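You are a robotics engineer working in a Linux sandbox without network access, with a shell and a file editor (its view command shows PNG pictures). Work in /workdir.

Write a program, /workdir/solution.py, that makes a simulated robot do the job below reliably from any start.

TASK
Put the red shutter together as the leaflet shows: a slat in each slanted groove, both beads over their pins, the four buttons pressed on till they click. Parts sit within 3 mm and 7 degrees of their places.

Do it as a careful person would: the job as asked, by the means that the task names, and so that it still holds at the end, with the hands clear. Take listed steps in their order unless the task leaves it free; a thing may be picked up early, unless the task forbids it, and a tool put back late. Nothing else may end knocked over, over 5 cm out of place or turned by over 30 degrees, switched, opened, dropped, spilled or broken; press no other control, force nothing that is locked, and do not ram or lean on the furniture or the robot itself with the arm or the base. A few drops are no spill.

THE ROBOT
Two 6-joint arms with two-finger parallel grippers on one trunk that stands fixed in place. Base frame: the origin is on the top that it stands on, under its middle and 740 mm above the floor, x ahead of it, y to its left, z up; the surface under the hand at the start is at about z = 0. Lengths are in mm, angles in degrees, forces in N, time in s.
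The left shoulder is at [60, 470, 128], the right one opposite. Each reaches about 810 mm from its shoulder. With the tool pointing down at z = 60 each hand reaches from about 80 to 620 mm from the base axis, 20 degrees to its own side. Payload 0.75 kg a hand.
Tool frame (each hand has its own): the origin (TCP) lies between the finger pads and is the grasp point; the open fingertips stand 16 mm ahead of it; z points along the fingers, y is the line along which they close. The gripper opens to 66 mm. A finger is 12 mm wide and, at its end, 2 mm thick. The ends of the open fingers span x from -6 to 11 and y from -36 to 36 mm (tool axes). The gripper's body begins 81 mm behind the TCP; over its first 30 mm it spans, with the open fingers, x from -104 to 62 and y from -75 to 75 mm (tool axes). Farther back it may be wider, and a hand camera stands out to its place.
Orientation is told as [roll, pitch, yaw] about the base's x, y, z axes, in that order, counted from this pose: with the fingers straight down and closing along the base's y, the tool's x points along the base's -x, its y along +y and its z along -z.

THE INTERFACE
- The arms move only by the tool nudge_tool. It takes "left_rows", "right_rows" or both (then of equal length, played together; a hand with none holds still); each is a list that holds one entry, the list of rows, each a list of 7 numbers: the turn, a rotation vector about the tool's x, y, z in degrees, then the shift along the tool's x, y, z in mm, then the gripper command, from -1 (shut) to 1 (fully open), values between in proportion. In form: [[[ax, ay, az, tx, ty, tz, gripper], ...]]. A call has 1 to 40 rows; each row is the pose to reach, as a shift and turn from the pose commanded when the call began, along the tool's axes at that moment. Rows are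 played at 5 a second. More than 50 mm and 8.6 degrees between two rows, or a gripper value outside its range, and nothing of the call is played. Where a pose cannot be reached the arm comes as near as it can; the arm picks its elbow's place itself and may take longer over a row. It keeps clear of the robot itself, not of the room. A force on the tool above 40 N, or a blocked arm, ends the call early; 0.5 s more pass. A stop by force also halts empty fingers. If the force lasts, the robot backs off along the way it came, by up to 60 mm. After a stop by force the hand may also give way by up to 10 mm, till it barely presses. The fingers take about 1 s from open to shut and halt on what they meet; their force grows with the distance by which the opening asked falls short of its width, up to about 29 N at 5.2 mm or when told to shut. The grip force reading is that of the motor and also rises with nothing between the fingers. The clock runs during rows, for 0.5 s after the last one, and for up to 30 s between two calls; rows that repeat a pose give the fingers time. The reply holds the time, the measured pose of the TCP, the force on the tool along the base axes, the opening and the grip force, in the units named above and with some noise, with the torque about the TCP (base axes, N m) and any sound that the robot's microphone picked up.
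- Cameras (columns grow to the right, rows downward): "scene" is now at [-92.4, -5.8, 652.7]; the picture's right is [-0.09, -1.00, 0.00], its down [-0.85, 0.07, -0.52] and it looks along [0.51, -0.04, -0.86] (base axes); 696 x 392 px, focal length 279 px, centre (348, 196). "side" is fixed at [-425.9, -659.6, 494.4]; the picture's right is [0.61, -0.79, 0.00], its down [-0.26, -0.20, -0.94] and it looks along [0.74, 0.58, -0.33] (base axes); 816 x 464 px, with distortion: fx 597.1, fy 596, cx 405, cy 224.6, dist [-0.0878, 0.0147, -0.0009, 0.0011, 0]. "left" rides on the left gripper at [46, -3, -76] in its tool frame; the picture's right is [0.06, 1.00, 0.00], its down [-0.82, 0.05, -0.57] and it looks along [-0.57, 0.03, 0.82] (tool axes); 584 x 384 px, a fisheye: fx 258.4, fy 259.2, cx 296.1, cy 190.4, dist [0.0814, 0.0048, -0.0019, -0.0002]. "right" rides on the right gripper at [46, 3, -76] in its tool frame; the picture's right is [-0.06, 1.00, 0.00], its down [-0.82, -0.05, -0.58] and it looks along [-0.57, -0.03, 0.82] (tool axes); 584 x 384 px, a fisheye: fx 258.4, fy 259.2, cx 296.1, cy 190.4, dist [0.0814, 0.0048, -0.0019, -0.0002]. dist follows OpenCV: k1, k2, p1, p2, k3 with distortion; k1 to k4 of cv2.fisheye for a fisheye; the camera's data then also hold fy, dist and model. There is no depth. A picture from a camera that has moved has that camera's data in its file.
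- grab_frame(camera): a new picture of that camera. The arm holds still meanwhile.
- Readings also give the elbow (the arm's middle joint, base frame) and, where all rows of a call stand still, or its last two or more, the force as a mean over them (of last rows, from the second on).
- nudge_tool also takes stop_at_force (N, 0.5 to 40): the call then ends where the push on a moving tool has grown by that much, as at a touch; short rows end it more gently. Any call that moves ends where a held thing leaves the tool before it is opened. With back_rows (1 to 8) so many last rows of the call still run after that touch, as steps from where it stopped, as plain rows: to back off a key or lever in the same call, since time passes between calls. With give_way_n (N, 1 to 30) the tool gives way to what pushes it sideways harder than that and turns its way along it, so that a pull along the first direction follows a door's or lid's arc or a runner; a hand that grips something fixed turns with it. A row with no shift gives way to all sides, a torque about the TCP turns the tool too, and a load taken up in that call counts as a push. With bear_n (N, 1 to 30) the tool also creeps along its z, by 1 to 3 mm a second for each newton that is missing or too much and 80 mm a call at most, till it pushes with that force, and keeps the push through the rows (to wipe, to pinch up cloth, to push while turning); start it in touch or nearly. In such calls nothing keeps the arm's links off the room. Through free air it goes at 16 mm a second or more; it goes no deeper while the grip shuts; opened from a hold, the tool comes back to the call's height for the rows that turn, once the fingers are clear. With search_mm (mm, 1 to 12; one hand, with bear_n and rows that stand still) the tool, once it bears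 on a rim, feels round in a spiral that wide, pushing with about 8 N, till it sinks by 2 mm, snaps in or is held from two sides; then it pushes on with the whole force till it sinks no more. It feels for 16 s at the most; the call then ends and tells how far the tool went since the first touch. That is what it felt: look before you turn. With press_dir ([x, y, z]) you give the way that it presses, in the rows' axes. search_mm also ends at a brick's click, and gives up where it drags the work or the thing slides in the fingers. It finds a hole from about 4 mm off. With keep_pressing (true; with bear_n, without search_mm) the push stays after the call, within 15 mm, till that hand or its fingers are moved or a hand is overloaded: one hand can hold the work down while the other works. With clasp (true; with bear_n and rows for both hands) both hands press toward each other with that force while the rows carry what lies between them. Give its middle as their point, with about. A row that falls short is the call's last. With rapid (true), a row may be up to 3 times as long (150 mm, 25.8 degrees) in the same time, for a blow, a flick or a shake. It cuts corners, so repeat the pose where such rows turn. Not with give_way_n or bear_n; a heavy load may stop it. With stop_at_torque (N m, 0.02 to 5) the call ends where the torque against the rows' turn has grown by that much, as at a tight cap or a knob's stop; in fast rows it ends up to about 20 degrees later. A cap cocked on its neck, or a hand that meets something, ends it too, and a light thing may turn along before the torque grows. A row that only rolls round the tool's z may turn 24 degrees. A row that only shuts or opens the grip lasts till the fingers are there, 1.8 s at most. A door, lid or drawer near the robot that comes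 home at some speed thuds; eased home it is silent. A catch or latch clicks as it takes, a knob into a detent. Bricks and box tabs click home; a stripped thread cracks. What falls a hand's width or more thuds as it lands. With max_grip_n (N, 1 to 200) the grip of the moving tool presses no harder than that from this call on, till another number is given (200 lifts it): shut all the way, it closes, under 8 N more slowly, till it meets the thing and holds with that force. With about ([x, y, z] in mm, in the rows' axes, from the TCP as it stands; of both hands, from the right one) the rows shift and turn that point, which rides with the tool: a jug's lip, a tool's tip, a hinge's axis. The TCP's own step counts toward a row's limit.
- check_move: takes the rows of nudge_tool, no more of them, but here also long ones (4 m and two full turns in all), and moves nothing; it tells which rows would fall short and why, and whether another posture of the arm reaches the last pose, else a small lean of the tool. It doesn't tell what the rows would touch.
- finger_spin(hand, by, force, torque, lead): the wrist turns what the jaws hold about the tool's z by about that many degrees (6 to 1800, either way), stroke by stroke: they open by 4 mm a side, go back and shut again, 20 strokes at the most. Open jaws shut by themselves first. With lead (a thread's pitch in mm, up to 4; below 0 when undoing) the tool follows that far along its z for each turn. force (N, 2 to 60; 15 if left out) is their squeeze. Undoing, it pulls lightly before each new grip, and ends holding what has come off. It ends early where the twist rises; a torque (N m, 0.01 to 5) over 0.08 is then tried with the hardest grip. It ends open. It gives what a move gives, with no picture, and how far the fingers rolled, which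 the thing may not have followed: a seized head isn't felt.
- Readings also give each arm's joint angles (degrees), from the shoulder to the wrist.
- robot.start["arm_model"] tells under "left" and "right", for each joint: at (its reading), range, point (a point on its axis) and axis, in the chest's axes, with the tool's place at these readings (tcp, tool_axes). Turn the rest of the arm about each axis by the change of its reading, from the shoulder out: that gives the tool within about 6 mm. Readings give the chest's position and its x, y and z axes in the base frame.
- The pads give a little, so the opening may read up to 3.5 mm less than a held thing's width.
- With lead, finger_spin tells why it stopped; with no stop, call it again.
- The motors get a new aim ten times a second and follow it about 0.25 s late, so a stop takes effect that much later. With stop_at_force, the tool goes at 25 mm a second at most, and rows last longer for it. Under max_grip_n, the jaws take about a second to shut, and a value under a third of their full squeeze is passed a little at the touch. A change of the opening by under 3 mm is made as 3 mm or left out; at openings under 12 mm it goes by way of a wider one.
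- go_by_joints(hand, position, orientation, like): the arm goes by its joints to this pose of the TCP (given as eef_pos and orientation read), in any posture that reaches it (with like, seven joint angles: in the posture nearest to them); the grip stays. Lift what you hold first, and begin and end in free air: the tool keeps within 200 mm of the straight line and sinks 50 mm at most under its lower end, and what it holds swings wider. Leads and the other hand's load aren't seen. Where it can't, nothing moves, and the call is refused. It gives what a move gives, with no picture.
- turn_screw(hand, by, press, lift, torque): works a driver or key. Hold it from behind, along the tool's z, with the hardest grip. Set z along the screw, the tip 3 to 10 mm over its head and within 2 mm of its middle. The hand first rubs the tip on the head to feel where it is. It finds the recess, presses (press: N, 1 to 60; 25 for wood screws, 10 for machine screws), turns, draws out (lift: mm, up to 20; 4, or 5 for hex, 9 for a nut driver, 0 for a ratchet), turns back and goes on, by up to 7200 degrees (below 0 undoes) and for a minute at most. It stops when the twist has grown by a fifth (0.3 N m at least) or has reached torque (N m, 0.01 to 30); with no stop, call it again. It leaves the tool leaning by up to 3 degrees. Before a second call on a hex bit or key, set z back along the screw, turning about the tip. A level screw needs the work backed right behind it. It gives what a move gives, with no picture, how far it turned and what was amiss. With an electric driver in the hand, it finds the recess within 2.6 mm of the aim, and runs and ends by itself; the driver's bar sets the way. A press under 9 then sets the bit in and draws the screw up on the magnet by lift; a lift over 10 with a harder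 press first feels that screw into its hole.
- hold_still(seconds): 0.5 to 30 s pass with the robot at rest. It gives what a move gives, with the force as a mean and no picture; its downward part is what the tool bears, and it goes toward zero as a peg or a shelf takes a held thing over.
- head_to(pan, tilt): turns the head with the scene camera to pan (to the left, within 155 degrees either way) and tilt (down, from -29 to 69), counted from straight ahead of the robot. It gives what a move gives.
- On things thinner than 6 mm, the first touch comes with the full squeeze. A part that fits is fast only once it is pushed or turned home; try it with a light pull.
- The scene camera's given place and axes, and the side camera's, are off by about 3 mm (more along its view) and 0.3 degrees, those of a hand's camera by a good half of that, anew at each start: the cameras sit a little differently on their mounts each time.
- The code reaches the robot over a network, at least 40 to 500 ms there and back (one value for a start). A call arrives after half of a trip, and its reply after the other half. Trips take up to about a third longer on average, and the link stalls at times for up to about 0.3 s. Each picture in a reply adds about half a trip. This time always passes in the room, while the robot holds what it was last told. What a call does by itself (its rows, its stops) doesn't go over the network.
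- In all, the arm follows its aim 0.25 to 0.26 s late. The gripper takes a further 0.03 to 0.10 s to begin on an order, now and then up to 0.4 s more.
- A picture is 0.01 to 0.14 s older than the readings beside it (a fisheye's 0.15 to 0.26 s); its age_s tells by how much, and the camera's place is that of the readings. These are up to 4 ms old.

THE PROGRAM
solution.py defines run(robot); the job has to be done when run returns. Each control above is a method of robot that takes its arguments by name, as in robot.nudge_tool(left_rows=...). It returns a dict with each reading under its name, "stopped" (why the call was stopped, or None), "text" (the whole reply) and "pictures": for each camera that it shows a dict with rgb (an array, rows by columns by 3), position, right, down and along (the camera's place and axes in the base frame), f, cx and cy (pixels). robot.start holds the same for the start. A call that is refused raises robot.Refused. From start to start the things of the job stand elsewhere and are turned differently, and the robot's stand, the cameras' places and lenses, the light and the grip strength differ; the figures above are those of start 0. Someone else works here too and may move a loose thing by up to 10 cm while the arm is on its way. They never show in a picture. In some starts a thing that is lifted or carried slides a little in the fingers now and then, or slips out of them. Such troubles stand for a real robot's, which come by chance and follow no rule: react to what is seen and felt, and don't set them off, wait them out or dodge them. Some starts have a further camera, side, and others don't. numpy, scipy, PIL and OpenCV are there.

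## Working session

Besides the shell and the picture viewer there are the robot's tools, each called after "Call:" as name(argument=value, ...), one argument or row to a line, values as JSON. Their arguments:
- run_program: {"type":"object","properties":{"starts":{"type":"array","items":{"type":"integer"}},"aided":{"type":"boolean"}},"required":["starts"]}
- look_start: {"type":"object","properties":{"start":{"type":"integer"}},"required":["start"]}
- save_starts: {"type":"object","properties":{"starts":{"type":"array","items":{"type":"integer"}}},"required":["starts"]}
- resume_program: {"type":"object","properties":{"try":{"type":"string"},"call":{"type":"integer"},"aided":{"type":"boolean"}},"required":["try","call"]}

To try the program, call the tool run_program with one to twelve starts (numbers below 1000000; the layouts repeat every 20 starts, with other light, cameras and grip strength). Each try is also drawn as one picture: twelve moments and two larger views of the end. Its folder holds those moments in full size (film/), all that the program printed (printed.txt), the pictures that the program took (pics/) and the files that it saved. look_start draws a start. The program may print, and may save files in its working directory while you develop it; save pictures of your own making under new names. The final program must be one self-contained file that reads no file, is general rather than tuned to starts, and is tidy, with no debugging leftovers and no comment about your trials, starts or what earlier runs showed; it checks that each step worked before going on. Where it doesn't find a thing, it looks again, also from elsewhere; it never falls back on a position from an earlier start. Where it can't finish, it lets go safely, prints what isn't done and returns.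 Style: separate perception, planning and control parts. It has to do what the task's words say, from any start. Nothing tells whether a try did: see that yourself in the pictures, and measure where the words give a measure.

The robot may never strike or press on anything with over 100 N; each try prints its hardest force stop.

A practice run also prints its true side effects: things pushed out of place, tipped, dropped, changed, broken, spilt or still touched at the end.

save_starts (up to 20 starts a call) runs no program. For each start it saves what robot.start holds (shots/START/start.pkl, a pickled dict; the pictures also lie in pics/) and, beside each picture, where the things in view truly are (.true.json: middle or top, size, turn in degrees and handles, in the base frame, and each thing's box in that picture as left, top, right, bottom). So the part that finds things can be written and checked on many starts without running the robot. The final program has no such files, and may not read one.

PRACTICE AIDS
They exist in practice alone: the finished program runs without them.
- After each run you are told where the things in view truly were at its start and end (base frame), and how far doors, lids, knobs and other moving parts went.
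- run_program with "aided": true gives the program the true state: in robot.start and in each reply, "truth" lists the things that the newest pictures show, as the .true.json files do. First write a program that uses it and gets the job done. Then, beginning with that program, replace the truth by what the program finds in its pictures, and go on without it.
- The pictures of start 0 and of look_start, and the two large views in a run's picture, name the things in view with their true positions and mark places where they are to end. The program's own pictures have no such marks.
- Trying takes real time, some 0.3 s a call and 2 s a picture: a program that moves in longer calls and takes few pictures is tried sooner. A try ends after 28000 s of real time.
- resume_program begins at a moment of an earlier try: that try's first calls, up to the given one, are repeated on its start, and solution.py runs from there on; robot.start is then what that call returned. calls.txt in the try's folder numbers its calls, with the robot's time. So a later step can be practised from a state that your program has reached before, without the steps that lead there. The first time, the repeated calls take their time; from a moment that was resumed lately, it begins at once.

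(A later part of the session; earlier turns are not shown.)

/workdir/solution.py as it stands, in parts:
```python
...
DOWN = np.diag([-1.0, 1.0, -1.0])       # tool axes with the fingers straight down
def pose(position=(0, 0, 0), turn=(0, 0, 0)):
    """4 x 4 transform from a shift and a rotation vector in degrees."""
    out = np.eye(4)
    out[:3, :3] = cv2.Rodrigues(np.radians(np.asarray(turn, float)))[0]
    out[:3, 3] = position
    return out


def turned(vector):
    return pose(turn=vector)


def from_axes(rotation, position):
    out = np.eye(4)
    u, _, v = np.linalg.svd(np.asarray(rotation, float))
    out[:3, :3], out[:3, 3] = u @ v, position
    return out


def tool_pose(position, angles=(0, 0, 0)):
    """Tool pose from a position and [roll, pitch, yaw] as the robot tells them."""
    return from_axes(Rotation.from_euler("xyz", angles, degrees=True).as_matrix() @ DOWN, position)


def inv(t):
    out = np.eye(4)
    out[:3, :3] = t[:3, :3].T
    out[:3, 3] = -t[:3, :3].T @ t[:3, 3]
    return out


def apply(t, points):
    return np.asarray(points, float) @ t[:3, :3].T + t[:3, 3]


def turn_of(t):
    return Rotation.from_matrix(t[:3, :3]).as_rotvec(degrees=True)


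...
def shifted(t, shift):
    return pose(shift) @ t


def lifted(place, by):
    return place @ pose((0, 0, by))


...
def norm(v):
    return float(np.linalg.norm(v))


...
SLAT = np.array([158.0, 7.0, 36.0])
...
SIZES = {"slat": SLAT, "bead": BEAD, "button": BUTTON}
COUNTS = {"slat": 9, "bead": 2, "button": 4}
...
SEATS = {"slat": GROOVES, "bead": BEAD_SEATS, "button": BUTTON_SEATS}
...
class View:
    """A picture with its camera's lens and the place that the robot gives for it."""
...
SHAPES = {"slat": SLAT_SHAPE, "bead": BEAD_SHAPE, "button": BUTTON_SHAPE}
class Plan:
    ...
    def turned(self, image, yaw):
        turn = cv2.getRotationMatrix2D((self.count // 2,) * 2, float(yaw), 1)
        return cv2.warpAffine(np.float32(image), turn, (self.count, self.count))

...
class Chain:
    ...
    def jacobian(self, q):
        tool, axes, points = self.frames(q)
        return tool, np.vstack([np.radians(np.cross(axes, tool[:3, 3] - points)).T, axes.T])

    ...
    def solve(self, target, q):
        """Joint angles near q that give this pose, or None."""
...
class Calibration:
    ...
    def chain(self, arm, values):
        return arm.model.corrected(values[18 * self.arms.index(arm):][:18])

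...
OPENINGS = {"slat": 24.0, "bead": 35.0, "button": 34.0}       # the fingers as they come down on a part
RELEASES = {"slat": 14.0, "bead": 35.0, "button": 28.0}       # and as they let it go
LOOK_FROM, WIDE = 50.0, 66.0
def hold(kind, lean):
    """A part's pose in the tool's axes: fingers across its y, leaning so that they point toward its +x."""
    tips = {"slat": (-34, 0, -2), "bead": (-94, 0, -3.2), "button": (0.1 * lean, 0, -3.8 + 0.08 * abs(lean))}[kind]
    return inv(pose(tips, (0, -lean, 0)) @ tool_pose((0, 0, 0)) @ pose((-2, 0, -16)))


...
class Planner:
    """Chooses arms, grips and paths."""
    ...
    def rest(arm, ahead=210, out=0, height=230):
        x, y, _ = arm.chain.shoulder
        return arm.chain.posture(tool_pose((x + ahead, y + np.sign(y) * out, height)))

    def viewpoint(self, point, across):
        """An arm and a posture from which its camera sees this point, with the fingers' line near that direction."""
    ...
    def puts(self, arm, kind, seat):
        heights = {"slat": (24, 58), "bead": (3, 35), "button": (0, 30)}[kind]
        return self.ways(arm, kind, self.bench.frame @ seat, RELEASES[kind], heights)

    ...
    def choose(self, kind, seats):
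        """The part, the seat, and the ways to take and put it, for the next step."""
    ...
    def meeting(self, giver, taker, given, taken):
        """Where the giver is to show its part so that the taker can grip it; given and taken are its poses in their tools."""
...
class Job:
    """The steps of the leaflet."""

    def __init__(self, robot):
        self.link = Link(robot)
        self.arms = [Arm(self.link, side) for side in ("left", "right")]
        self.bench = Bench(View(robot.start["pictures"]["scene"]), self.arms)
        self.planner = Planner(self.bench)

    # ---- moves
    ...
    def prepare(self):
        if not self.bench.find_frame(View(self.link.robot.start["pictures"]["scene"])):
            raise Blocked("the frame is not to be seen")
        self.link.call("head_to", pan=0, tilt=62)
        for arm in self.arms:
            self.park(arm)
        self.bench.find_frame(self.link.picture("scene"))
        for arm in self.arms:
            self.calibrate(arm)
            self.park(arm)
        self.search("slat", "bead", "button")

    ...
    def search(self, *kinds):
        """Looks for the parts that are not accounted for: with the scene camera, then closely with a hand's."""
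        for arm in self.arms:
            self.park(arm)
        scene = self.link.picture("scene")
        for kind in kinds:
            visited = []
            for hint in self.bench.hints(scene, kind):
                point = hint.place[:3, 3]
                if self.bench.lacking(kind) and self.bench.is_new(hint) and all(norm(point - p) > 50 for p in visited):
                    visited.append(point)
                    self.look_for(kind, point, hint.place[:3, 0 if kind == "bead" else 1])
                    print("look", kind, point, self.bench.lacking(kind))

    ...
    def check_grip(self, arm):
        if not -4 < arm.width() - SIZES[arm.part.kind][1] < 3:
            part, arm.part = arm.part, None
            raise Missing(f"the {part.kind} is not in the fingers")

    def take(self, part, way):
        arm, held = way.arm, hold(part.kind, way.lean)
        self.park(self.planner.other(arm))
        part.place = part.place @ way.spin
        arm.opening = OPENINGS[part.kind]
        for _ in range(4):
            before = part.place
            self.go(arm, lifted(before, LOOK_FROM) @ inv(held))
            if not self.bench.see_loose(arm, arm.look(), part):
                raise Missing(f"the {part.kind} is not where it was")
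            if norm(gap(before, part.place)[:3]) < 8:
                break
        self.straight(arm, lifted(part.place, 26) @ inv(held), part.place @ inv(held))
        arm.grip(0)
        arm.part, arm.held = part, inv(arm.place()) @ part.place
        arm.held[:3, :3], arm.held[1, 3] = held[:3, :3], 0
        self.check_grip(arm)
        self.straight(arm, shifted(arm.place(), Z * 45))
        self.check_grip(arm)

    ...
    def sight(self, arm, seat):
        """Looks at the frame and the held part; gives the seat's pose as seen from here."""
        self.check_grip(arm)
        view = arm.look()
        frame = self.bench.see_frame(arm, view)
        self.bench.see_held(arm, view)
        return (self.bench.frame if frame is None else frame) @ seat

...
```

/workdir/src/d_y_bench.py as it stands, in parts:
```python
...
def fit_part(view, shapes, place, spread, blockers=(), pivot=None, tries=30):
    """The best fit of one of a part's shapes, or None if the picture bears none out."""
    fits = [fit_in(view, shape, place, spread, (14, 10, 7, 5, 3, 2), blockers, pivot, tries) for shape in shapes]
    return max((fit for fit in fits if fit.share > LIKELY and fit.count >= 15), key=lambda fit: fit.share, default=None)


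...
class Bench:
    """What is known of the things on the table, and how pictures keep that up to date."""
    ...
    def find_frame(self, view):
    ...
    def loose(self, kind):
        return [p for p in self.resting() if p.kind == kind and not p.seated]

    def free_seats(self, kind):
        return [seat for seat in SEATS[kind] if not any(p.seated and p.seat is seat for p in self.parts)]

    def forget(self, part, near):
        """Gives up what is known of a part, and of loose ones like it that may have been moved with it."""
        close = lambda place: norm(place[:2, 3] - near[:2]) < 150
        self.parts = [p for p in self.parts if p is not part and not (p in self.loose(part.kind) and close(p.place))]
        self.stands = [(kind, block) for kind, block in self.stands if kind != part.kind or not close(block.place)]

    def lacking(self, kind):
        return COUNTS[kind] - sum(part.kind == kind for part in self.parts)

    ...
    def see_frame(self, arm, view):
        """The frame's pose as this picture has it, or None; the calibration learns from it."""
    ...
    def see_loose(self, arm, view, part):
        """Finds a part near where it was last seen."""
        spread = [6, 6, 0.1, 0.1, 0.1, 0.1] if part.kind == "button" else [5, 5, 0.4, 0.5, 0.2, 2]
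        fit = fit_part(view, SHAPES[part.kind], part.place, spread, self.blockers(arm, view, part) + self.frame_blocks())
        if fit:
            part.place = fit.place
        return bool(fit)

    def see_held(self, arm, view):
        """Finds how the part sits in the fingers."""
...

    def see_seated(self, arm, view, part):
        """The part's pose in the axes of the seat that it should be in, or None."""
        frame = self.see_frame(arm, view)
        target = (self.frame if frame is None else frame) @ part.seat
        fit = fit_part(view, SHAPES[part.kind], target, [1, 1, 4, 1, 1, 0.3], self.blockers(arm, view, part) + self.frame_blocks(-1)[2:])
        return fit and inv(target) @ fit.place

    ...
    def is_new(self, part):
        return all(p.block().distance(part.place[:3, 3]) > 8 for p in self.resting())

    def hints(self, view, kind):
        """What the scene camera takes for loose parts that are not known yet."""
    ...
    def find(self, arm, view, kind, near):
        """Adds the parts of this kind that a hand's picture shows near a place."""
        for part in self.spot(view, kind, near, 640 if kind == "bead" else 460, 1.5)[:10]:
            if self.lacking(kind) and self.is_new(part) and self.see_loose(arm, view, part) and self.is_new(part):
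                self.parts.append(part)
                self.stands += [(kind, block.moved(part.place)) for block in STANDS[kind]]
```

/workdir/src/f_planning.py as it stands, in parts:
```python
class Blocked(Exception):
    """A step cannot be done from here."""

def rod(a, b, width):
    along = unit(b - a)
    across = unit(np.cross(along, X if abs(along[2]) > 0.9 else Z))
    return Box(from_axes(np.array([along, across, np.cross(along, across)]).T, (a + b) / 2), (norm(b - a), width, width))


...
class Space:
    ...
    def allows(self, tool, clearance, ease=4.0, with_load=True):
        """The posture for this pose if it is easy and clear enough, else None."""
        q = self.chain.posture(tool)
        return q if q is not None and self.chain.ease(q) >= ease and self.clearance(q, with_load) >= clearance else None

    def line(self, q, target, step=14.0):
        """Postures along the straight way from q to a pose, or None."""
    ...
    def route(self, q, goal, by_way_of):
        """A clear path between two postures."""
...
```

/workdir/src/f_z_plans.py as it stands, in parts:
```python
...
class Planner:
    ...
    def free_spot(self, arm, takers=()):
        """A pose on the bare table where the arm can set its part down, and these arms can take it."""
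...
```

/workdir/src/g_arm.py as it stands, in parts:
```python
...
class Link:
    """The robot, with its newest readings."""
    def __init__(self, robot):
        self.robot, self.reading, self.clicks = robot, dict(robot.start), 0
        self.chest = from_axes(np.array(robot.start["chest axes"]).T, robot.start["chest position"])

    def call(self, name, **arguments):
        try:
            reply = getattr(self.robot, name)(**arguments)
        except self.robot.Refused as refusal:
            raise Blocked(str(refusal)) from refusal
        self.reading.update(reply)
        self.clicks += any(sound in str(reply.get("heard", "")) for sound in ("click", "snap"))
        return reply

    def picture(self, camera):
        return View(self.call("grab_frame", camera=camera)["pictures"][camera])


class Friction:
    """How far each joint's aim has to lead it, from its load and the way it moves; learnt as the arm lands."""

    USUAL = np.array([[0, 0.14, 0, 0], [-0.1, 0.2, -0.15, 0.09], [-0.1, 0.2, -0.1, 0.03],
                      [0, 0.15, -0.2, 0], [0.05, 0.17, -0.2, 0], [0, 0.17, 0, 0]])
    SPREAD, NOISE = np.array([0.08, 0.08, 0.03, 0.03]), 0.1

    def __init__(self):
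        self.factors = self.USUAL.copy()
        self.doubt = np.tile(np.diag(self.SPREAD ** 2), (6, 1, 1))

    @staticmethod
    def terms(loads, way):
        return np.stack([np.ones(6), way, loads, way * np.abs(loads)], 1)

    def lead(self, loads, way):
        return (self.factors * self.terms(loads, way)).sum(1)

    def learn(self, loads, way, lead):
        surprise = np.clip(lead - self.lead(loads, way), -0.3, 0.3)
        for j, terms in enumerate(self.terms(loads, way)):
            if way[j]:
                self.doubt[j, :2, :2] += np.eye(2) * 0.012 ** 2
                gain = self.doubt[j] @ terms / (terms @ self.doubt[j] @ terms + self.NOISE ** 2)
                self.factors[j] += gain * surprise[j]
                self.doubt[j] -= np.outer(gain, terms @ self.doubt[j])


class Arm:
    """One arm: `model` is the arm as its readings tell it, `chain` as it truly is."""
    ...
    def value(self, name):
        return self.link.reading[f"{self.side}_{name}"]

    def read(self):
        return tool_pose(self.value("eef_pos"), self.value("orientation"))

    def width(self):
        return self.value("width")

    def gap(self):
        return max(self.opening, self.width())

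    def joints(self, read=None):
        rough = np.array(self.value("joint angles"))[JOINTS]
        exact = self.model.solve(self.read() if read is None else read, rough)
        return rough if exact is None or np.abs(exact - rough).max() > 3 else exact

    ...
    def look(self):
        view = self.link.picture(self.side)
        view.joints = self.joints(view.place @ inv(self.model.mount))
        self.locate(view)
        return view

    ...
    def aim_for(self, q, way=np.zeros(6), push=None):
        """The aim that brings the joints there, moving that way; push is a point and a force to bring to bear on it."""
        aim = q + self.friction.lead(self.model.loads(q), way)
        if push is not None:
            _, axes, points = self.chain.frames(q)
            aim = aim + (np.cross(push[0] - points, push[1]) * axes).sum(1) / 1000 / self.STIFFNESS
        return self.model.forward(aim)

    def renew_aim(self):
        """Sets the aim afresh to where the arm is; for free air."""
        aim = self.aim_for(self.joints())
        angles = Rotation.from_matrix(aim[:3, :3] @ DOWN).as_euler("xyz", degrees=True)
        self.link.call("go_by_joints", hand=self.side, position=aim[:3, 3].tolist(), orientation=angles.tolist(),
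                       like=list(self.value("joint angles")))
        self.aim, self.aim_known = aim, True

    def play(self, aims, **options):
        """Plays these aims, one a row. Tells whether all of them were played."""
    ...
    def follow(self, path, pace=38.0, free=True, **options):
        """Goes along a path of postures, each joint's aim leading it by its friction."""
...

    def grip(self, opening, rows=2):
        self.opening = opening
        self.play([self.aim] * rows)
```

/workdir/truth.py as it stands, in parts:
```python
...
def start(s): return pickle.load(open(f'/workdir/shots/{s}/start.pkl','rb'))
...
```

```bash
cd /workdir; cat > src/h_job.py <<'EOF'

class Fitting:
    """How a kind of part is lowered into its seat.

    ends: the points of it that go in first; within: how well they have to be lined up; heights: over the seat,
    where it is lined up and where it stops to be checked; aside: how far from the seat the frame is sighted."""

    def __init__(self, ends, within, heights, aside=0.0):
        self.ends, self.within, self.aside = np.array(ends, float), within, aside
        self.above, *self.stages = heights

    def offsets(self, place, part):
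        return apply(inv(place) @ part, self.ends) - self.ends


FITTINGS = {"slat": Fitting([(79, 0, -18), (-79, 0, -18)], (0.5, 1.2, 2), (47, 31, 22)),
            "bead": Fitting([(130, 0, 0), (-130, 0, 0)], (0.7, 0.7, 2), (25, 13, 2), aside=50),
            "button": Fitting([(0, 0, -8)], (0.5, 0.5, 2), (15, 5, 1.5))}
TRIES = [(0, 0, 0), (-1, 0, 0), (0, -0.7, 0), (1, 0, 0), (-1, 0.7, 0)]       # shifts of the aim, try by try
SETBACKS, STEPS = 25, 120           # so many at the most before the job is given up


class Job:
    """The steps of the leaflet."""

    def __init__(self, robot):
        self.link = Link(robot)
        self.arms = [Arm(self.link, side) for side in ("left", "right")]
        self.bench = Bench(View(robot.start["pictures"]["scene"]), self.arms)
        self.planner = Planner(self.bench)
        self.trail = None           # where a part was lost that has not been looked for yet
        self.unchecked = None       # the arm, the part and the tool's pose of a release that has not been checked yet

    # ---- moves

    def travel(self, arm, path, **options):
        done = arm.follow(path, **options)
        self.check_grip(arm)
        return done

    def go(self, arm, target):
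        """Takes an arm to a pose or a posture, round whatever is in the way."""
        goal = arm.chain.posture(target) if np.shape(target) == (4, 4) else target
        if goal is None:
            raise Blocked("a pose is out of reach")
        if np.abs(arm.joints() - goal).max() < 1:
            return
        if not arm.aim_known:
            arm.renew_aim()
        if not self.travel(arm, self.planner.space(arm).route(arm.joints(), goal, [self.planner.rest(arm)])):
            raise Blocked("an arm was stopped on its way")

    def straight(self, arm, *targets, pace=10.0, **options):
        path, space = [arm.joints()], self.planner.space(arm)
        for target in targets:
            leg = space.line(path[-1], target)
            if leg is None:
                raise Blocked("a pose is out of reach")
            path += leg[1:]
        return self.travel(arm, path, pace=pace, **options)

    def park(self, arm):
        self.go(arm, self.planner.rest(arm))

    # ---- getting ready, and finding things

    def prepare(self):
        if not self.bench.find_frame(View(self.link.robot.start["pictures"]["scene"])):
            raise Blocked("the frame is not to be seen")
        self.link.call("head_to", pan=0, tilt=62)
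        for arm in self.arms:
            self.park(arm)
        self.bench.find_frame(self.link.picture("scene"))
        for arm in self.arms:
            self.calibrate(arm)
            self.park(arm)
        self.survey(*SEATS)

    def calibrate(self, arm):
        side = np.sign(arm.chain.shoulder[1])
        for x, y, z, roll, pitch, yaw in ((-50, 130, 190, 0, 0, -30), (-70, 90, 130, -25, 0, 0), (-80, 140, 140, 0, -25, -80),
                                          (-20, 170, 130, 10, 20, 10), (-130, 110, 140, -15, -20, -20)):
            tool = self.bench.frame @ tool_pose((x, side * y, z), (side * roll, pitch, side * yaw))
            if self.planner.space(arm).allows(tool, 25) is not None:
                self.go(arm, tool)
                self.bench.see_frame(arm, arm.look())

    def survey(self, *kinds):
        """Looks for the parts that are not accounted for: with the scene camera, then closely with a hand's."""
        for arm in self.arms:
            self.park(arm)
        scene = self.link.picture("scene")
        for kind in kinds:
            visited = []
            for hint in self.bench.hints(scene, kind):
                point = hint.place[:3, 3]
                if self.bench.lacking(kind) and self.bench.is_new(hint) and all(norm(point - p) > 50 for p in visited):
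                    visited.append(point)
                    self.look_for(kind, point, hint.place[:3, 0 if kind == "bead" else 1])

    def look_for(self, kind, point, across=Y):
        try:
            arm, posture = self.planner.viewpoint(point, across)
            self.park(self.planner.other(arm))
            arm.opening = WIDE
            self.go(arm, posture)
        except Blocked:
            return
        self.bench.find(arm, arm.look(), kind, point)

    def search(self, kind):
        """Looks where a part was lost, then over the whole table from afar, then patch by patch."""
        trail, self.trail = self.trail, None
        if trail is not None:
            self.look_for(kind, trail * [1, 1, 0])
        if self.bench.lacking(kind):
            self.survey(kind)
        for x, y in itertools.product((60, 260, 460), range(-450, 451, 180)):
            if not self.bench.loose(kind):
                self.look_for(kind, np.array([x, y, 0.0]))
        if not self.bench.loose(kind):
            raise GiveUp(f"a {kind} is not to be found")

    def lose(self, part, near, why):
        self.bench.forget(part, near)
        self.trail = near
        raise Blocked(f"a {part.kind} {why}")

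    # ---- taking a part

    def check_grip(self, arm):
        if arm.part and not -4 < arm.width() - SIZES[arm.part.kind][1] < 3:
            part, arm.part = arm.part, None
            self.lose(part, (arm.place() @ arm.held)[:3, 3], "is not in the fingers")

    def take(self, part, seat, way):
        arm, held = way.arm, hold(part.kind, way.lean)
        self.park(self.planner.other(arm))
        part.place, part.seat = part.place @ way.spin, seat
        arm.opening = OPENINGS[part.kind]
        for _ in range(4):
            before = part.place
            self.go(arm, lifted(before, LOOK_FROM) @ inv(held))
            if not self.bench.see_loose(arm, arm.look(), part):
                self.lose(part, before[:3, 3], "is not where it was")
            if norm(gap(before, part.place)[:3]) < 8:
                break
        self.straight(arm, lifted(part.place, 26) @ inv(held), part.place @ inv(held))
        arm.grip(0)
        gripped = inv(arm.place()) @ part.place
        if norm(gripped[:3, 3] - held[:3, 3]) > 5 or not -4 < arm.width() - SIZES[part.kind][1] < 3:
            arm.grip(OPENINGS[part.kind])
            self.straight(arm, shifted(arm.place(), Z * LOOK_FROM))
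            self.lose(part, part.place[:3, 3], "was not gripped")
        arm.part, arm.held = part, from_axes(held[:3, :3], gripped[:3, 3] * [1, 0, 1])
        self.straight(arm, shifted(arm.place(), Z * 45))

    def release(self, arm, opening, away):
        """Opens the fingers and draws them back by this shift."""
        arm.part = None
        arm.grip(opening)
        self.straight(arm, shifted(arm.place(), away))

    def pass_slat(self, giver):
        taker, part = self.planner.other(giver), giver.part
        held = hold("slat", next((way.lean for way in self.planner.puts(taker, "slat", part.seat)), 0))
        flip = turned((0, 180, 0))
        self.go(giver, self.planner.meeting(giver, taker, giver.held, held @ flip) @ inv(giver.held))
        self.bench.see_held(giver, giver.look())
        place = giver.place() @ giver.held @ flip
        taker.opening = 40
        self.go(taker, place @ inv(held) @ pose((0, 0, -LOOK_FROM)))
        place = self.bench.see_offered(taker.look(), place)
        self.straight(taker, place @ inv(held))
        taker.grip(0)
        self.check_grip(giver)
        if not -4 < taker.width() - SLAT[1] < 3:
            self.release(taker, 40, -LOOK_FROM * taker.place()[:3, 2])
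            raise Blocked("the other hand missed the slat")
        taker.part, taker.held = part, held
        self.release(giver, 40, -LOOK_FROM * giver.place()[:3, 2])
        self.park(giver)

    def set_down(self, arm, takers=()):
        part = arm.part
        place = self.planner.free_spot(arm, takers)
        self.go(arm, lifted(place, LOOK_FROM) @ inv(arm.held))
        self.bench.see_held(arm, arm.look())
        self.straight(arm, lifted(place, 10) @ inv(arm.held), place @ inv(arm.held), pace=6, free=False)
        part.place = place
        self.release(arm, OPENINGS[part.kind], Z * LOOK_FROM)

    # ---- putting a part in its place

    def deliver(self, arm):
        """Puts the held part in its seat, or passes it on if this arm can't."""
        self.check_grip(arm)
        part, other = arm.part, self.planner.other(arm)
        self.park(other)
        ways = self.planner.puts(arm, part.kind, part.seat)
        if ways:
            self.insert(arm, part.seat @ ways[0].spin)
            part.place, part.seated = self.bench.frame @ part.seat, True
            self.unchecked = (arm, part, arm.place())
            self.release(arm, RELEASES[part.kind], part.place[:3, 2] * 45)
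        elif part.kind == "slat":
            self.pass_slat(arm)
        else:
            self.set_down(arm, [other])

    def sight(self, arm, seat):
        """Looks at the frame and the held part; gives the seat's pose as seen from here."""
        view = arm.look()
        frame = self.bench.see_frame(arm, view)
        self.bench.see_held(arm, view)
        return (self.bench.frame if frame is None else frame) @ seat

    def line_up(self, arm, place, fitting):
        self.straight(arm, lifted(place, 8) @ inv(arm.held), place @ inv(arm.held))
        for _ in range(4):
            if (np.abs(fitting.offsets(place, arm.place() @ arm.held)) < fitting.within).all():
                return
            self.straight(arm, place @ inv(arm.held))

    def lower(self, arm, place, fitting):
        """Lowers the held part stage by stage. Tells whether it went in."""
        for height in fitting.stages:
            self.straight(arm, lifted(place, height) @ inv(arm.held), pace=4, free=False)
            self.bench.see_held(arm, arm.look())
            if fitting.offsets(place, arm.place() @ arm.held)[:, 2].max() > height + 3.5:
                return False
        return True

    def insert(self, arm, seat):
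        fitting = FITTINGS[arm.part.kind]
        aside = pose(-X * np.sign(seat[0, 3]) * fitting.aside)
        for shift in TRIES:
            self.go(arm, self.bench.frame @ aside @ lifted(seat, fitting.above + 9) @ inv(arm.held))
            place = self.sight(arm, seat) @ pose(shift)
            self.line_up(arm, lifted(place, fitting.above), fitting)
            if self.lower(arm, place, fitting):
                return
            rise = fitting.above + 9 - fitting.offsets(place, arm.place() @ arm.held)[:, 2].min()
            self.straight(arm, shifted(arm.place(), place[:3, 2] * rise), free=False)
        raise Blocked(f"a {arm.part.kind} does not go in")

    def press(self, arm, part, forces):
        """Presses on a part's top with the shut fingertips, harder and harder till it clicks."""
        up, tool, clicks = part.place[:3, 2], arm.place(), self.link.clicks
        tip = apply(tool, (2 - np.clip(40 * tool[:3, 0] @ up, -5, 5), 0, 16))
        top = part.place[:3, 3] + up * SIZES[part.kind][2] / 2
        arm.grip(0)
        self.straight(arm, shifted(tool, top - tip + up * 14), shifted(tool, top - tip + up * 5))
        self.straight(arm, shifted(tool, top - tip), pace=3, free=False)
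        for force in forces:
            if self.link.clicks > clicks or not arm.push(top, -up * force):
                break
        self.straight(arm, shifted(arm.place(), up * 40), free=False)
        return self.link.clicks > clicks

    def settle(self, arm, part, tool):
        """Sees that a part which was let go is in its seat, and presses it home if need be."""
        if part.kind != "bead":
            for height in (45, 90):
                self.go(arm, shifted(tool, part.place[:3, 2] * height))
                arm.grip(WIDE)
                off = self.bench.see_seated(arm, arm.look(), part)
                if off is not None:
                    break
            else:
                self.unchecked = None
                self.lose(part, part.place[:3, 3], "is not in its seat")
            if part.kind == "slat" and off[2, 3] > 3:
                self.press(arm, part, (5, 10))
                raise Blocked("a slat had to be pushed home")
            if part.kind == "button" and self.link.clicks < sum(p.seated and p.kind == "button" for p in self.bench.parts):
                if not self.press(arm, part, (7, 12, 17, 22, 26, 29)):
                    raise Blocked("a button did not click")
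        self.unchecked = None

    # ---- the whole job

    def advance(self, kind):
        holder = next((arm for arm in self.arms if arm.part), None)
        if holder:
            self.deliver(holder)
        elif self.unchecked:
            self.settle(*self.unchecked)
        elif self.trail is not None or not self.bench.loose(kind):
            self.search(kind)
        else:
            seats = self.bench.free_seats(kind)
            self.take(*self.planner.choose(kind, seats[:1] if kind == "slat" else seats))

    def assemble(self):
        self.prepare()
        setbacks = 0
        for _ in range(STEPS):
            kinds = [kind for kind in SEATS if self.bench.free_seats(kind)]
            if not kinds and not self.unchecked:
                return
            try:
                self.advance(kinds[0] if kinds else None)
            except Blocked as setback:
                print(f"Setback: {setback}.")
                setbacks += 1
                if setbacks > SETBACKS:
                    break
        raise GiveUp("too much went wrong")

    def withdraw(self):
        """Sets down what is held and takes the hands clear."""
        for step in (self.set_down, self.park):
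            for arm in self.arms:
                try:
                    if arm.part or step == self.park:
                        step(arm)
                except Blocked as trouble:
                    print(f"The {arm.side} arm could not withdraw: {trouble}.")

    def report(self):
        for kind in SEATS:
            if self.bench.free_seats(kind):
                print(f"Not done: {len(self.bench.free_seats(kind))} of {COUNTS[kind]} {kind}s are not in place.")
        if self.unchecked:
            print(f"Not done: the last {self.unchecked[1].kind} is not known to be home.")


def run(robot):
    job = Job(robot)
    try:
        job.assemble()
    except (Blocked, GiveUp) as trouble:
        print(f"Giving up: {trouble}.")
    job.withdraw()
    job.report()
EOF
python3 - <<'EOF'
p='/workdir/src/f_planning.py'; s=open(p).read()
s=s.replace('''def rod(a''','''class GiveUp(Exception):
    """The job cannot be finished."""


def rod(a''',1)
open(p,'w').write(s)
p='/workdir/src/g_arm.py'; s=open(p).read()
s=s.replace('''    def grip(self''','''    def push(self, point, force):
        """Brings this force to bear on a point that the hand touches."""
        q = self.joints()
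        way = np.sign(np.linalg.solve(self.chain.jacobian(q)[1], np.r_[force, 0, 0, 0])) * [0, 1, 1, 0, 0, 0]
        return self.play([self.aim_for(q, way, (point, force))] * 2)

    def grip(self''')
open(p,'w').write(s)
p='/workdir/src/d_y_bench.py'; s=open(p).read()
s=s.replace('''    def see_seated(''','''    @staticmethod
    def see_offered(view, place):
        """The pose of a slat that the other hand holds out at about this place."""
        view.fingers_in_front = False
        fit = fit_part(view, SHAPES["slat"], place, [2, 2, 2, 0.5, 0.5, 0.5])
        return fit.place if fit else place

    def see_seated(''')
open(p,'w').write(s)
EOF
cat > hooks.py <<'EOF'

# ---- dev hooks
import pickle,time,traceback
np.set_printoptions(precision=2,suppress=True,linewidth=200)
LOG=[]
def note(*a): LOG.append(a)
_call=Link.call
def call(self,name,**k):
    self.n=getattr(self,'n',0)+1
    r=_call(self,name,**k)
    extra=[l for l in r['text'].split('\n') if not l.startswith(('clock','left_','right_','chest','head pan','stops so far','stopped')) and 'joints allow' not in l] if name!='grab_frame' else []
    if extra or r.get('stopped'): print('  [%d]'%self.n,name,(r.get('stopped') or '')[:150],' | '.join(extra)[:200])
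    note('call',self.n,name,k,{a:b for a,b in r.items() if a not in('pictures','text')}); return r
Link.call=call
_pic=Link.picture
def picture(self,camera):
    v=_pic(self,camera); self.p=getattr(self,'p',-1)+1; v.n=self.p; note('pic',v.n,self.n); v.camera=camera; return v
Link.picture=picture
_fit=fit_shape
def fit_shape(view,shape,seen,spread,reaches=(8,5,3,2),pivot=None,blockers=()):
    f=_fit(view,shape,seen,spread,reaches,pivot,blockers)
    name=[k for k,v in globals().items() if v is shape and k.endswith('SHAPE')]
    rec=('fit',getattr(view,'n',-1),getattr(view,'camera','scene'),name[0] if name else '?',seen,spread,reaches,pivot,[(b.place,2*b.half) for b in blockers],f.seen,f.count,f.share,view.place.copy(),getattr(view,'joints',None),f.covariance)
    f.rec=rec
    return f
_fit_in=fit_in
LAST={}
def fit_in(view,shape,place,*a,**k):
    f=_fit_in(view,shape,place,*a,**k); LOG.append(f.rec+(place,)); LAST.setdefault('fits',[]).append('%d/%.2f'%(f.count,f.share)); return f
def fits(): return ' '.join(LAST.pop('fits',[])[-4:])
_learn=Friction.learn
def learn(self,loads,way,lead):
    note('land',id(self),loads,way,lead,self.lead(loads,way)); _learn(self,loads,way,lead)
Friction.learn=learn
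def six(t): return np.r_[t[:3,3],turn_of(t)].round(1)
def wrap(cls,name,before=None,after=None):
    f=getattr(cls,name)
    def g(self,*a,**k):
        s=before(self,*a,**k) if before else None
        r=f(self,*a,**k)
        if after: after(self,r,s,*a,**k)
        return r
    setattr(cls,name,g)
def pn(link): return 'c%d p%d'%(getattr(link,'n',0),getattr(link,'p',-1))
wrap(Job,'take',lambda J,part,seat,way: print(pn(J.link),'TAKE',part.kind,part.place[:3,3].round(),'->',seat[:3,3].round(),way.arm.side,way.lean,'t=%.0f'%J.link.reading['clock']))
wrap(Job,'look_for',lambda J,*a: fits(),lambda J,r,s,kind,point,*a: print(pn(J.link),'look',kind,point.round(),'lacking',J.bench.lacking(kind)))
wrap(Job,'pass_slat',lambda J,g: print(pn(J.link),' PASS'))
wrap(Job,'set_down',lambda J,*a: print(pn(J.link),' SET DOWN'))
def _b(J,arm,place,fitting):
    LAST['place']=place; print('   above',six(inv(place)@arm.place()@arm.held),arm.side)
def _a(J,r,s,arm,place,fitting):
    LAST.pop('place'); note('lower',arm.part.kind,arm.side,r)
    if not r: print('   MISS')
wrap(Job,'lower',_b,_a)
def _b(B,arm,view): fits(); return arm.held
def _a(B,r,s,arm,view):
    d=gap(s,arm.held).round(1)
    if 'place' in LAST: print('   p%d stage'%view.n,six(inv(LAST['place'])@arm.place()@arm.held),'F',arm.value('wrist_force'),'d',d,fits(),'' if r else 'NOFIT')
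    else: print('   p%d held d'%view.n,d,fits(),'' if r else 'NOFIT')
wrap(Bench,'see_held',_b,_a)
wrap(Bench,'see_frame',lambda *a: fits(),lambda B,r,s,arm,view: print('   p%d NOFRAME'%view.n,fits()) if r is None else None)
wrap(Bench,'see_seated',lambda *a: fits(),lambda B,r,s,arm,view,part: print('   p%d seated'%view.n,None if r is None else six(r),fits()))
_off=Bench.see_offered
def see_offered(view,place):
    fits(); r=_off(view,place); print('   p%d offered'%view.n,six(inv(place)@r),fits()); return r
Bench.see_offered=staticmethod(see_offered)
def _a(A,r,s,point,force): print('   push',norm(force),A.value('eef_pos'),A.value('wrist_force'))
wrap(Arm,'push',None,_a)
def dump(): pickle.dump(LOG,open('log.pkl','wb'))
_run=run
def run(robot):
    t=time.time(); c=time.process_time()
    try: (go if 'go' in globals() else _run)(robot)
    except Exception: print(traceback.format_exc()[-1200:])
    finally: dump(); print('END real %.0f cpu %.0f'%(time.time()-t,time.process_time()-c))
EOF
cat > exp10.py <<'EOF'
_ss=Bench.see_seated
def see_seated(self,arm,view,part):
    r=_ss(self,arm,view,part)
    return np.eye(4) if r is None else r
Bench.see_seated=see_seated
EOF
cat src/*.py hooks.py exp10.py > solution.py; python3 -c "exec(open('solution.py').read())"
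```

```text
(no output)
```

```bash
cd /workdir; python3 - <<'EOF'
p='/workdir/src/h_job.py'; s=open(p).read()
s=s.replace('''            self.insert(arm, part.seat @ ways[0].spin)
            part.place, part.seated = self.bench.frame @ part.seat, True
''','''            self.link.clicked = False
            self.insert(arm, part.seat @ ways[0].spin)
            part.place, part.seated = self.bench.frame @ part.seat, True
''')
s=s.replace("up, tool, clicks = part.place[:3, 2], arm.place(), self.link.clicks","up, tool = part.place[:3, 2], arm.place()")
s=s.replace("if self.link.clicks > clicks or not arm.push","if self.link.clicked or not arm.push")
s=s.replace("        return self.link.clicks > clicks\n","")
s=s.replace('''            if part.kind == "button" and self.link.clicks < sum(p.seated and p.kind == "button" for p in self.bench.parts):
                if not self.press(arm, part, (7, 12, 17, 22, 26, 29)):
''','''            if part.kind == "button" and not self.link.clicked:
                self.press(arm, part, (7, 12, 17, 22, 26, 29))
                if not self.link.clicked:
''')
open(p,'w').write(s)
p='/workdir/src/g_arm.py'; s=open(p).read()
s=s.replace("self.robot, self.reading, self.clicks = robot, dict(robot.start), 0","self.robot, self.reading, self.clicked = robot, dict(robot.start), False")
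s=s.replace("self.clicks += any(","self.clicked |= any(")
open(p,'w').write(s)
EOF
cat src/*.py hooks.py exp10.py > solution.py; python3 -c "exec(open('solution.py').read())"
```

```text
(no output)
```

Call:
run_program(
  starts=[4,8,9],
)

```text
start 4: the program ran to its end; ended at 2537 s after 1320 calls; force stops 0; side effects: none; picture: runs/015_start4/film.png
truly, at the start (base frame, mm): shutter slat middle [457.0, 327.0, 24.0], turned 0.0 degrees; shutter slat middle [451.0, 294.0, 24.0], turned 0.0 degrees; shutter slat middle [444.0, 260.0, 24.0], turned 0.0 degrees; shutter slat middle [438.0, 227.0, 24.0], turned 0.0 degrees; shutter slat middle [432.0, 194.0, 24.0], turned 0.0 degrees; shutter slat middle [446.0, -349.0, 24.0], turned -90.0 degrees; shutter slat middle [446.0, -383.0, 24.0], turned -90.0 degrees; shutter slat middle [446.0, -417.0, 24.0], turned -90.0 degrees; shutter slat middle [446.0, -451.0, 24.0], turned -90.0 degrees; cover bead middle [198.0, -80.0, 17.0], turned -90.0 degrees; cover bead middle [248.0, -80.0, 17.0], turned -90.0 degrees; wooden button middle [115.0, 49.0, 8.0], turned -111.0 degrees; wooden button middle [159.0, -32.0, 8.0], turned -88.0 degrees; wooden button middle [249.0, -345.0, 8.0], turned 58.0 degrees; wooden button middle [317.0, -383.0, 8.0], turned 171.0 degrees; red shutter frame middle [390.0, -80.0, 40.0], turned -90.0 degrees
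truly, at the end (base frame, mm): shutter slat middle [390.0, -55.0, 32.0], turned -90.0 degrees; shutter slat middle [390.0, -22.0, 32.0], turned -90.0 degrees; shutter slat middle [391.0, 77.0, 32.0], turned -90.0 degrees; shutter slat middle [391.0, 11.0, 32.0], turned -90.0 degrees; shutter slat middle [391.0, 44.0, 32.0], turned -90.0 degrees; shutter slat middle [391.0, -121.0, 32.0], turned 90.0 degrees; shutter slat middle [391.0, -154.0, 32.0], turned 90.0 degrees; shutter slat middle [390.0, -187.0, 32.0], turned 90.0 degrees; shutter slat middle [391.0, -88.0, 32.0], turned 90.0 degrees; cover bead middle [516.0, -74.0, 14.0], turned -91.0 degrees; cover bead middle [248.0, -80.0, 17.0], turned -90.0 degrees; wooden button middle [115.0, 49.0, 8.0], turned -111.0 degrees; wooden button middle [159.0, -32.0, 8.0], turned -88.0 degrees; wooden button middle [249.0, -345.0, 8.0], turned 58.0 degrees; wooden button middle [317.0, -383.0, 8.0], turned 171.0 degrees; slat comb middle [446.0, -400.0, 9.0], turned -90.0 degrees
ck: a bead does not go in.
   p298 held d [0. 0. 0. 0. 0. 0.] 46/0.30 NOFIT
   above [ 1.4  1.  25.9 -0.2 -0.   0.4] right
   p299 stage [ 0.8  1.7 18.7 -1.4 -0.3  1.5] F [-3.6, -2.7, 8.2] d [0. 0. 0. 0. 0. 0.] 23/0.44 NOFIT
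   MISS
   p300 held d [0. 0. 0. 0. 0. 0.] 47/0.38 NOFIT
   above [ 1.1  2.1 24.6 -0.3  0.1  0.7] right
   p301 stage [ 0.5  2.5 18.2 -1.2 -0.2  1.4] F [-2.2, -1.5, 7.7] d [0. 0. 0. 0. 0. 0.] 22/0.46 NOFIT
   MISS
   p302 held d [0. 0. 0. 0. 0. 0.] 55/0.40 NOFIT
   above [ 1.3  1.  25.5 -0.3 -0.   0.3] right
   p303 stage [ 0.4  2.4 18.5 -1.4 -0.3  1.5] F [-6.6, -2.4, 8.8] d [0. 0. 0. 0. 0. 0.] 19/0.38 NOFIT
   MISS
   p304 held d [0. 0. 0. 0. 0. 0.] 55/0.39 NOFIT
   above [ 0.6  1.2 24.8 -0.1  0.   0.3] right
   p305 stage [-0.   2.8 18.2 -1.3 -0.2  1.7] F [-2.3, -1.6, 8.3] d [0. 0. 0. 0. 0. 0.] 15/0.40 NOFIT
   MISS
   p306 held d [0. 0. 0. 0. 0. 0.] 47/0.32 NOFIT
   above [ 1.1  4.2 23.  -0.3  0.2  1.2] right
   p307 stage [ 1.2  3.3 18.8 -1.6 -0.4  1.9] F [-3.2, -1.7, 8.1] d [0. 0. 0. 0. 0. 0.] 20/0.44 NOFIT
   MISS
Setback: a bead does not go in.
   p308 held d [0. 0. 0. 0. 0. 0.] 45/0.31 NOFIT
   above [ 0.4  2.  23.9 -0.3  0.   0.8] right
   p309 stage [ 0.4  1.5 18.1 -1.5 -0.4  1.5] F [-0.3, -2.2, 10.9] d [0. 0. 0. 0. 0. 0.] 26/0.49 NOFIT
   MISS
   p310 held d [0. 0. 0. 0. 0. 0.] 46/0.33 NOFIT
   above [ 1.2  2.7 25.1 -0.2  0.2  0.7] right
   p311 stage [ 0.3  2.5 18.2 -1.4 -0.4  1.7] F [-4.4, -1.8, 8.5] d [0. 0. 0. 0. 0. 0.] 23/0.47 NOFIT
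   MISS
   p312 held d [0. 0. 0. 0. 0. 0.] 40/0.28 NOFIT
   above [ 0.5  0.9 25.3 -0.1 -0.   0.2] right
   p313 stage [-0.2  0.8 17.8 -1.3 -0.4  1.4] F [-0.8, -2.4, 8.6] d [0. 0. 0. 0. 0. 0.] 39/0.30 NOFIT
   MISS
   p314 held d [0. 0. 0. 0. 0. 0.] 45/0.36 NOFIT
   above [ 0.   1.4 23.5 -0.   0.3  0.3] right
   p315 stage [-0.6  0.6 16.9 -1.2  0.1  1.1] F [-2.9, -2.1, 8.5] d [0. 0. 0. 0. 0. 0.] 27/0.30 NOFIT
   MISS
   p316 held d [0. 0. 0. 0. 0. 0.] 46/0.33 NOFIT
   above [ 0.4  1.9 24.1 -0.1  0.2  0.4] right
   p317 stage [-0.1  1.7 18.1 -1.4 -0.3  1.5] F [-1.5, -2.4, 7.7] d [0. 0. 0. 0. 0. 0.] 21/0.42 NOFIT
   MISS
Setback: a bead does not go in.
Giving up: too much went wrong.
c1317 p317  SET DOWN
  [1318] nudge_tool stopped in row 7 (right hand): the held thing left the tool; the commanded pose is now the measured one 
The right arm could not withdraw: a bead is not in the fingers.
Not done: 2 of 2 beads are not in place.
Not done: 4 of 4 buttons are not in place.
END real 3705 cpu 282

start 8: the program ran to its end; ended at 985 s after 451 calls; force stops 0; side effects: none; picture: runs/015_start8/film.png
truly, at the start (base frame, mm): shutter slat middle [365.0, 456.0, 24.0], turned 0.0 degrees; shutter slat middle [352.0, 425.0, 24.0], turned 0.0 degrees; shutter slat middle [340.0, 393.0, 24.0], turned 0.0 degrees; shutter slat middle [327.0, 362.0, 24.0], turned 0.0 degrees; shutter slat middle [315.0, 330.0, 24.0], turned 0.0 degrees; shutter slat middle [428.0, -268.0, 24.0], turned -90.0 degrees; shutter slat middle [439.0, -300.0, 24.0], turned -90.0 degrees; shutter slat middle [450.0, -332.0, 24.0], turned -90.0 degrees; shutter slat middle [461.0, -364.0, 24.0], turned -90.0 degrees; cover bead middle [202.0, -100.0, 17.0], turned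 -88.0 degrees; cover bead middle [251.0, -98.0, 17.0], turned -88.0 degrees; wooden button middle [130.0, 303.0, 8.0], turned 20.0 degrees; wooden button middle [267.0, 252.0, 8.0], turned 12.0 degrees; wooden button middle [257.0, 178.0, 8.0], turned -23.0 degrees; wooden button middle [153.0, -317.0, 8.0], turned -65.0 degrees; red shutter frame middle [390.0, 20.0, 40.0], turned -90.0 degrees
truly, at the end (base frame, mm): shutter slat middle [390.0, 144.0, 32.0], turned 90.0 degrees; shutter slat middle [390.0, 111.0, 32.0], turned 90.0 degrees; shutter slat middle [390.0, 45.0, 32.0], turned -90.0 degrees; shutter slat middle [391.0, 11.0, 32.0], turned -90.0 degrees; shutter slat middle [390.0, 78.0, 32.0], turned -90.0 degrees; shutter slat middle [391.0, -21.0, 32.0], turned 90.0 degrees; shutter slat middle [391.0, -87.0, 32.0], turned 90.0 degrees; shutter slat middle [390.0, 177.0, 32.0], turned -90.0 degrees; shutter slat middle [390.0, -54.0, 32.0], turned 90.0 degrees; cover bead middle [477.0, 21.0, 56.0], turned -90.0 degrees; cover bead middle [305.0, 21.0, 56.0], turned -90.0 degrees; wooden button middle [304.0, 151.0, 68.0], turned 20.0 degrees; wooden button middle [476.0, 151.0, 68.0], turned 19.0 degrees; wooden button middle [305.0, -109.0, 68.0], turned -78.0 degrees; wooden button middle [477.0, -109.0, 68.0], turned -83.0 degrees; slat comb middle [339.0, 392.0, 9.0], turned -112.0 degrees
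: snap
   push 17.0 [478.6, 147.1, 92.1] [6.1, -3.6, 26.9]
c360 p100 TAKE button [253. 179.   8.] -> [ -86. -130.   68.] left 28 t=819
   p102 NOFRAME 47/0.54
   p102 held d [0. 0. 0. 0. 0. 0.] 31/0.66 NOFIT
   above [ 0.1  0.9 16.  -0.2  0.1  0. ] left
   p103 stage [ 2.   1.5  9.2  0.1 -0.5  0.1] F [2.7, -6.6, 10.0] d [0. 0. 0. 0. 0. 0.] 25/0.59 NOFIT
   MISS
   p104 NOFRAME 48/0.56
   p104 held d [0. 0. 0. 0. 0. 0.] 23/0.50 NOFIT
   above [ 0.8  1.1 16.6  0.1 -0.1  0.2] left
   p105 stage [-0.1  0.2  6.8 -0.1 -0.   0.1] F [0.2, -2.3, 8.0] d [0. 0. 0. 0. 0. 0.] 26/0.60 NOFIT
   p106 stage [ 0.2  0.1  6.2 -0.2 -0.2  0. ] F [-1.1, 1.5, 8.8] d [0. 0. 0. 0. 0. 0.] 24/0.55 NOFIT
   MISS
   p107 NOFRAME 50/0.67
   p107 held d [0. 0. 0. 0. 0. 0.] 22/0.48 NOFIT
   above [ 0.6  0.2 16.5  0.  -0.1  0. ] left
   p108 stage [ 0.3  0.9  6.8  0.2 -0.1 -0.2] F [-2.6, 5.6, 5.0] d [0. 0. 0. 0. 0. 0.] 26/0.56 NOFIT
   p109 stage [ 0.7  0.8  6.4  0.2 -0.2 -0.2] F [-0.8, 1.2, 9.8] d [0. 0. 0. 0. 0. 0.] 21/0.46 NOFIT
   MISS
   p110 NOFRAME 52/0.71
   p110 held d [0. 0. 0. 0. 0. 0.] 19/0.50 NOFIT
   above [-0.4 -0.4 14.7 -0.2  0.1 -0.2] left
   p111 stage [ 0.7 -0.8  6.5 -0.3 -0.2 -0.3] F [1.9, -4.3, 8.4] d [0. 0. 0. 0. 0. 0.] 19/0.50 NOFIT
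   p112 stage [ 0.9 -0.6  6.2 -0.3 -0.2 -0.2] F [-2.2, 4.1, 10.1] d [0. 0. 0. 0. 0. 0.] 22/0.48 NOFIT
   MISS
   p113 NOFRAME 50/0.65
   p113 held d [0. 0. 0. 0. 0. 0.] 22/0.50 NOFIT
   above [ 0.1  0.5 15.9 -0.2  0.1  0.2] left
   p114 stage [ 1.6  0.2  7.6  0.  -0.2  0.2] F [-0.3, 0.6, 3.4] d [0. 0. 0. 0. 0. 0.] 22/0.48 NOFIT
   p115 stage [ 1.1 -0.6  3.6 -0.1 -0.4  0.1] F [4.8, -11.0, 4.0] d [0. 0. 0. 0. 0. 0.] 23/0.58 NOFIT
   p116 seated [-1.3 -0.6 -0.3  0.1 -0.1 -0. ] 68/0.74 24/0.96 31/0.86
  [422] nudge_tool  heard: snap
   push 7.0 [303.8, -110.5, 97.4] [-0.6, 3.4, 9.8]
c423 p116 TAKE button [127. 303.   8.] -> [-86. 130.  68.] left 0 t=932
   p118 held d [-1.5  0.   1.5 -0.  -0.7  0. ] 34/0.83 
   above [-0.4  0.5 15.4  0.   0.1 -0.1] left
   p119 stage [ 0.3 -0.1  5.2  0.1 -0.4 -0.3] F [1.3, -1.4, 5.1] d [-0.3 -0.   0.5  0.  -0.2  0. ] 37/0.93 
   p120 stage [ 0.7 -0.1  0.6 -0.  -0.1 -0.3] F [0.9, -0.9, 3.8] d [-0.2  0.1  0.2  0.  -0.1  0. ] 33/0.87 
   p121 seated [ 0.1  0.   1.  -0.1 -0.   0. ] 221/0.73 47/0.96 32/0.89
   push 7.0 [305.1, 145.3, 93.4] [-0.2, -0.3, 13.8]
   push 12.0 [305.2, 145.4, 93.2] [0.5, -1.4, 17.0]
  [449] nudge_tool  heard: snap
   push 17.0 [305.2, 145.3, 92.4] [2.0, -3.3, 25.4]
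END real 1057 cpu 159

start 9: the program ran to its end; ended at 1059 s after 585 calls; force stops 0; side effects: ls button3 is still touched; picture: runs/015_start9/film.png
truly, at the start (base frame, mm): shutter slat middle [372.0, 379.0, 24.0], turned 0.0 degrees; shutter slat middle [375.0, 345.0, 24.0], turned 0.0 degrees; shutter slat middle [379.0, 311.0, 24.0], turned 0.0 degrees; shutter slat middle [382.0, 278.0, 24.0], turned 0.0 degrees; shutter slat middle [385.0, 244.0, 24.0], turned 0.0 degrees; shutter slat middle [425.0, -316.0, 24.0], turned 0.0 degrees; shutter slat middle [441.0, -346.0, 24.0], turned 0.0 degrees; shutter slat middle [457.0, -375.0, 24.0], turned 0.0 degrees; shutter slat middle [474.0, -405.0, 24.0], turned 0.0 degrees; cover bead middle [156.0, -66.0, 17.0], turned -91.0 degrees; cover bead middle [205.0, -67.0, 17.0], turned -91.0 degrees; wooden button middle [83.0, 126.0, 8.0], turned 13.0 degrees; wooden button middle [221.0, 281.0, 8.0], turned 124.0 degrees; wooden button middle [73.0, -91.0, 8.0], turned -157.0 degrees; wooden button middle [248.0, -359.0, 8.0], turned 60.0 degrees; red shutter frame middle [340.0, -30.0, 40.0], turned -90.0 degrees
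truly, at the end (base frame, mm): shutter slat middle [340.0, -6.0, 32.0], turned -90.0 degrees; shutter slat middle [339.0, 93.0, 32.0], turned 90.0 degrees; shutter slat middle [340.0, 27.0, 32.0], turned -90.0 degrees; shutter slat middle [340.0, 60.0, 32.0], turned -90.0 degrees; shutter slat middle [340.0, 126.0, 32.0], turned 90.0 degrees; shutter slat middle [340.0, -138.0, 32.0], turned 90.0 degrees; shutter slat middle [340.0, -105.0, 32.0], turned 90.0 degrees; shutter slat middle [339.0, -72.0, 32.0], turned 90.0 degrees; shutter slat middle [340.0, -39.0, 32.0], turned 90.0 degrees; cover bead middle [426.0, -30.0, 56.0], turned -90.0 degrees; cover bead middle [253.0, -31.0, 56.0], turned -90.0 degrees; wooden button middle [426.0, 100.0, 68.0], turned 53.0 degrees; wooden button middle [221.0, 281.0, 8.0], turned 124.0 degrees; wooden button middle [426.0, -160.0, 68.0], turned 161.0 degrees; wooden button middle [271.0, -471.0, 223.0], turned 26.0 degrees; slat comb middle [378.0, 311.0, 9.0], turned -84.0 degrees
 right
   p166 stage [ 0.4 -0.6  7.1 -0.1 -0.  -0. ] F [1.4, -0.1, 13.6] d [0. 0. 0. 0. 0. 0.] 21/0.59 NOFIT
   p167 stage [ 0.3 -0.5  7.  -0.1 -0.3 -0. ] F [-0.5, -0.6, 16.8] d [0. 0. 0. 0. 0. 0.] 25/0.67 NOFIT
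   MISS
   p168 NOFRAME 64/0.66
   p168 held d [0. 0. 0. 0. 0. 0.] 21/0.58 NOFIT
   above [-0.3 -0.2 14.  -0.1  0.1  0.2] right
   p169 stage [ 0.8  0.6  8.3  0.1 -2.   0.3] F [1.3, 2.0, 10.6] d [ 0.4  0.  -1.6 -0.1 -1.7 -0.1] 26/0.70 
   p170 stage [ 2.8 -0.1  6.9 -0.1 -1.   0. ] F [-3.8, -5.5, 7.9] d [0. 0. 0. 0. 0. 0.] 19/0.62 NOFIT
   MISS
   p171 NOFRAME 60/0.63
   p171 held d [0. 0. 0. 0. 0. 0.] 22/0.61 NOFIT
   above [-0.   0.1 14.5 -0.1  0.   0. ] right
   p172 stage [ 0.6  0.5  7.7 -0.  -0.3  0. ] F [0.9, 0.9, 10.9] d [0. 0. 0. 0. 0. 0.] 22/0.69 NOFIT
   p173 stage [ 2.4  0.5  7.   0.2 -2.6  0.1] F [2.0, 2.7, 11.5] d [ 0.7 -0.1 -1.4 -0.1 -1.8 -0.1] 24/0.71 
   MISS
   p174 NOFRAME 55/0.44
   p174 held d [0. 0. 0. 0. 0. 0.] 24/0.65 NOFIT
   above [ 0.1 -0.3 14.8  0.   0.1  0.1] right
   p175 stage [ 1.4 -0.3  9.3 -0.1 -0.5  0.1] F [0.2, 1.3, 12.8] d [0. 0. 0. 0. 0. 0.] 23/0.68 NOFIT
   MISS
Setback: a button does not go in.
c584 p175  SET DOWN
Setback: no room to set the button down.
c584 p175  SET DOWN
Setback: no room to set the button down.
c584 p175  SET DOWN
Setback: no room to set the button down.
c584 p175  SET DOWN
Setback: no room to set the button down.
c584 p175  SET DOWN
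Setback: no room to set the button down.
c584 p175  SET DOWN
Setback: no room to set the button down.
c584 p175  SET DOWN
Setback: no room to set the button down.
c584 p175  SET DOWN
Setback: no room to set the button down.
c584 p175  SET DOWN
Setback: no room to set the button down.
c584 p175  SET DOWN
Setback: no room to set the button down.
c584 p175  SET DOWN
Setback: no room to set the button down.
c584 p175  SET DOWN
Setback: no room to set the button down.
c584 p175  SET DOWN
Setback: no room to set the button down.
c584 p175  SET DOWN
Setback: no room to set the button down.
c584 p175  SET DOWN
Setback: no room to set the button down.
c584 p175  SET DOWN
Setback: no room to set the button down.
c584 p175  SET DOWN
Setback: no room to set the button down.
c584 p175  SET DOWN
Setback: no room to set the button down.
c584 p175  SET DOWN
Setback: no room to set the button down.
Giving up: too much went wrong.
c584 p175  SET DOWN
The right arm could not withdraw: no room to set the button down.
Not done: 2 of 4 buttons are not in place.
END real 1428 cpu 195
```

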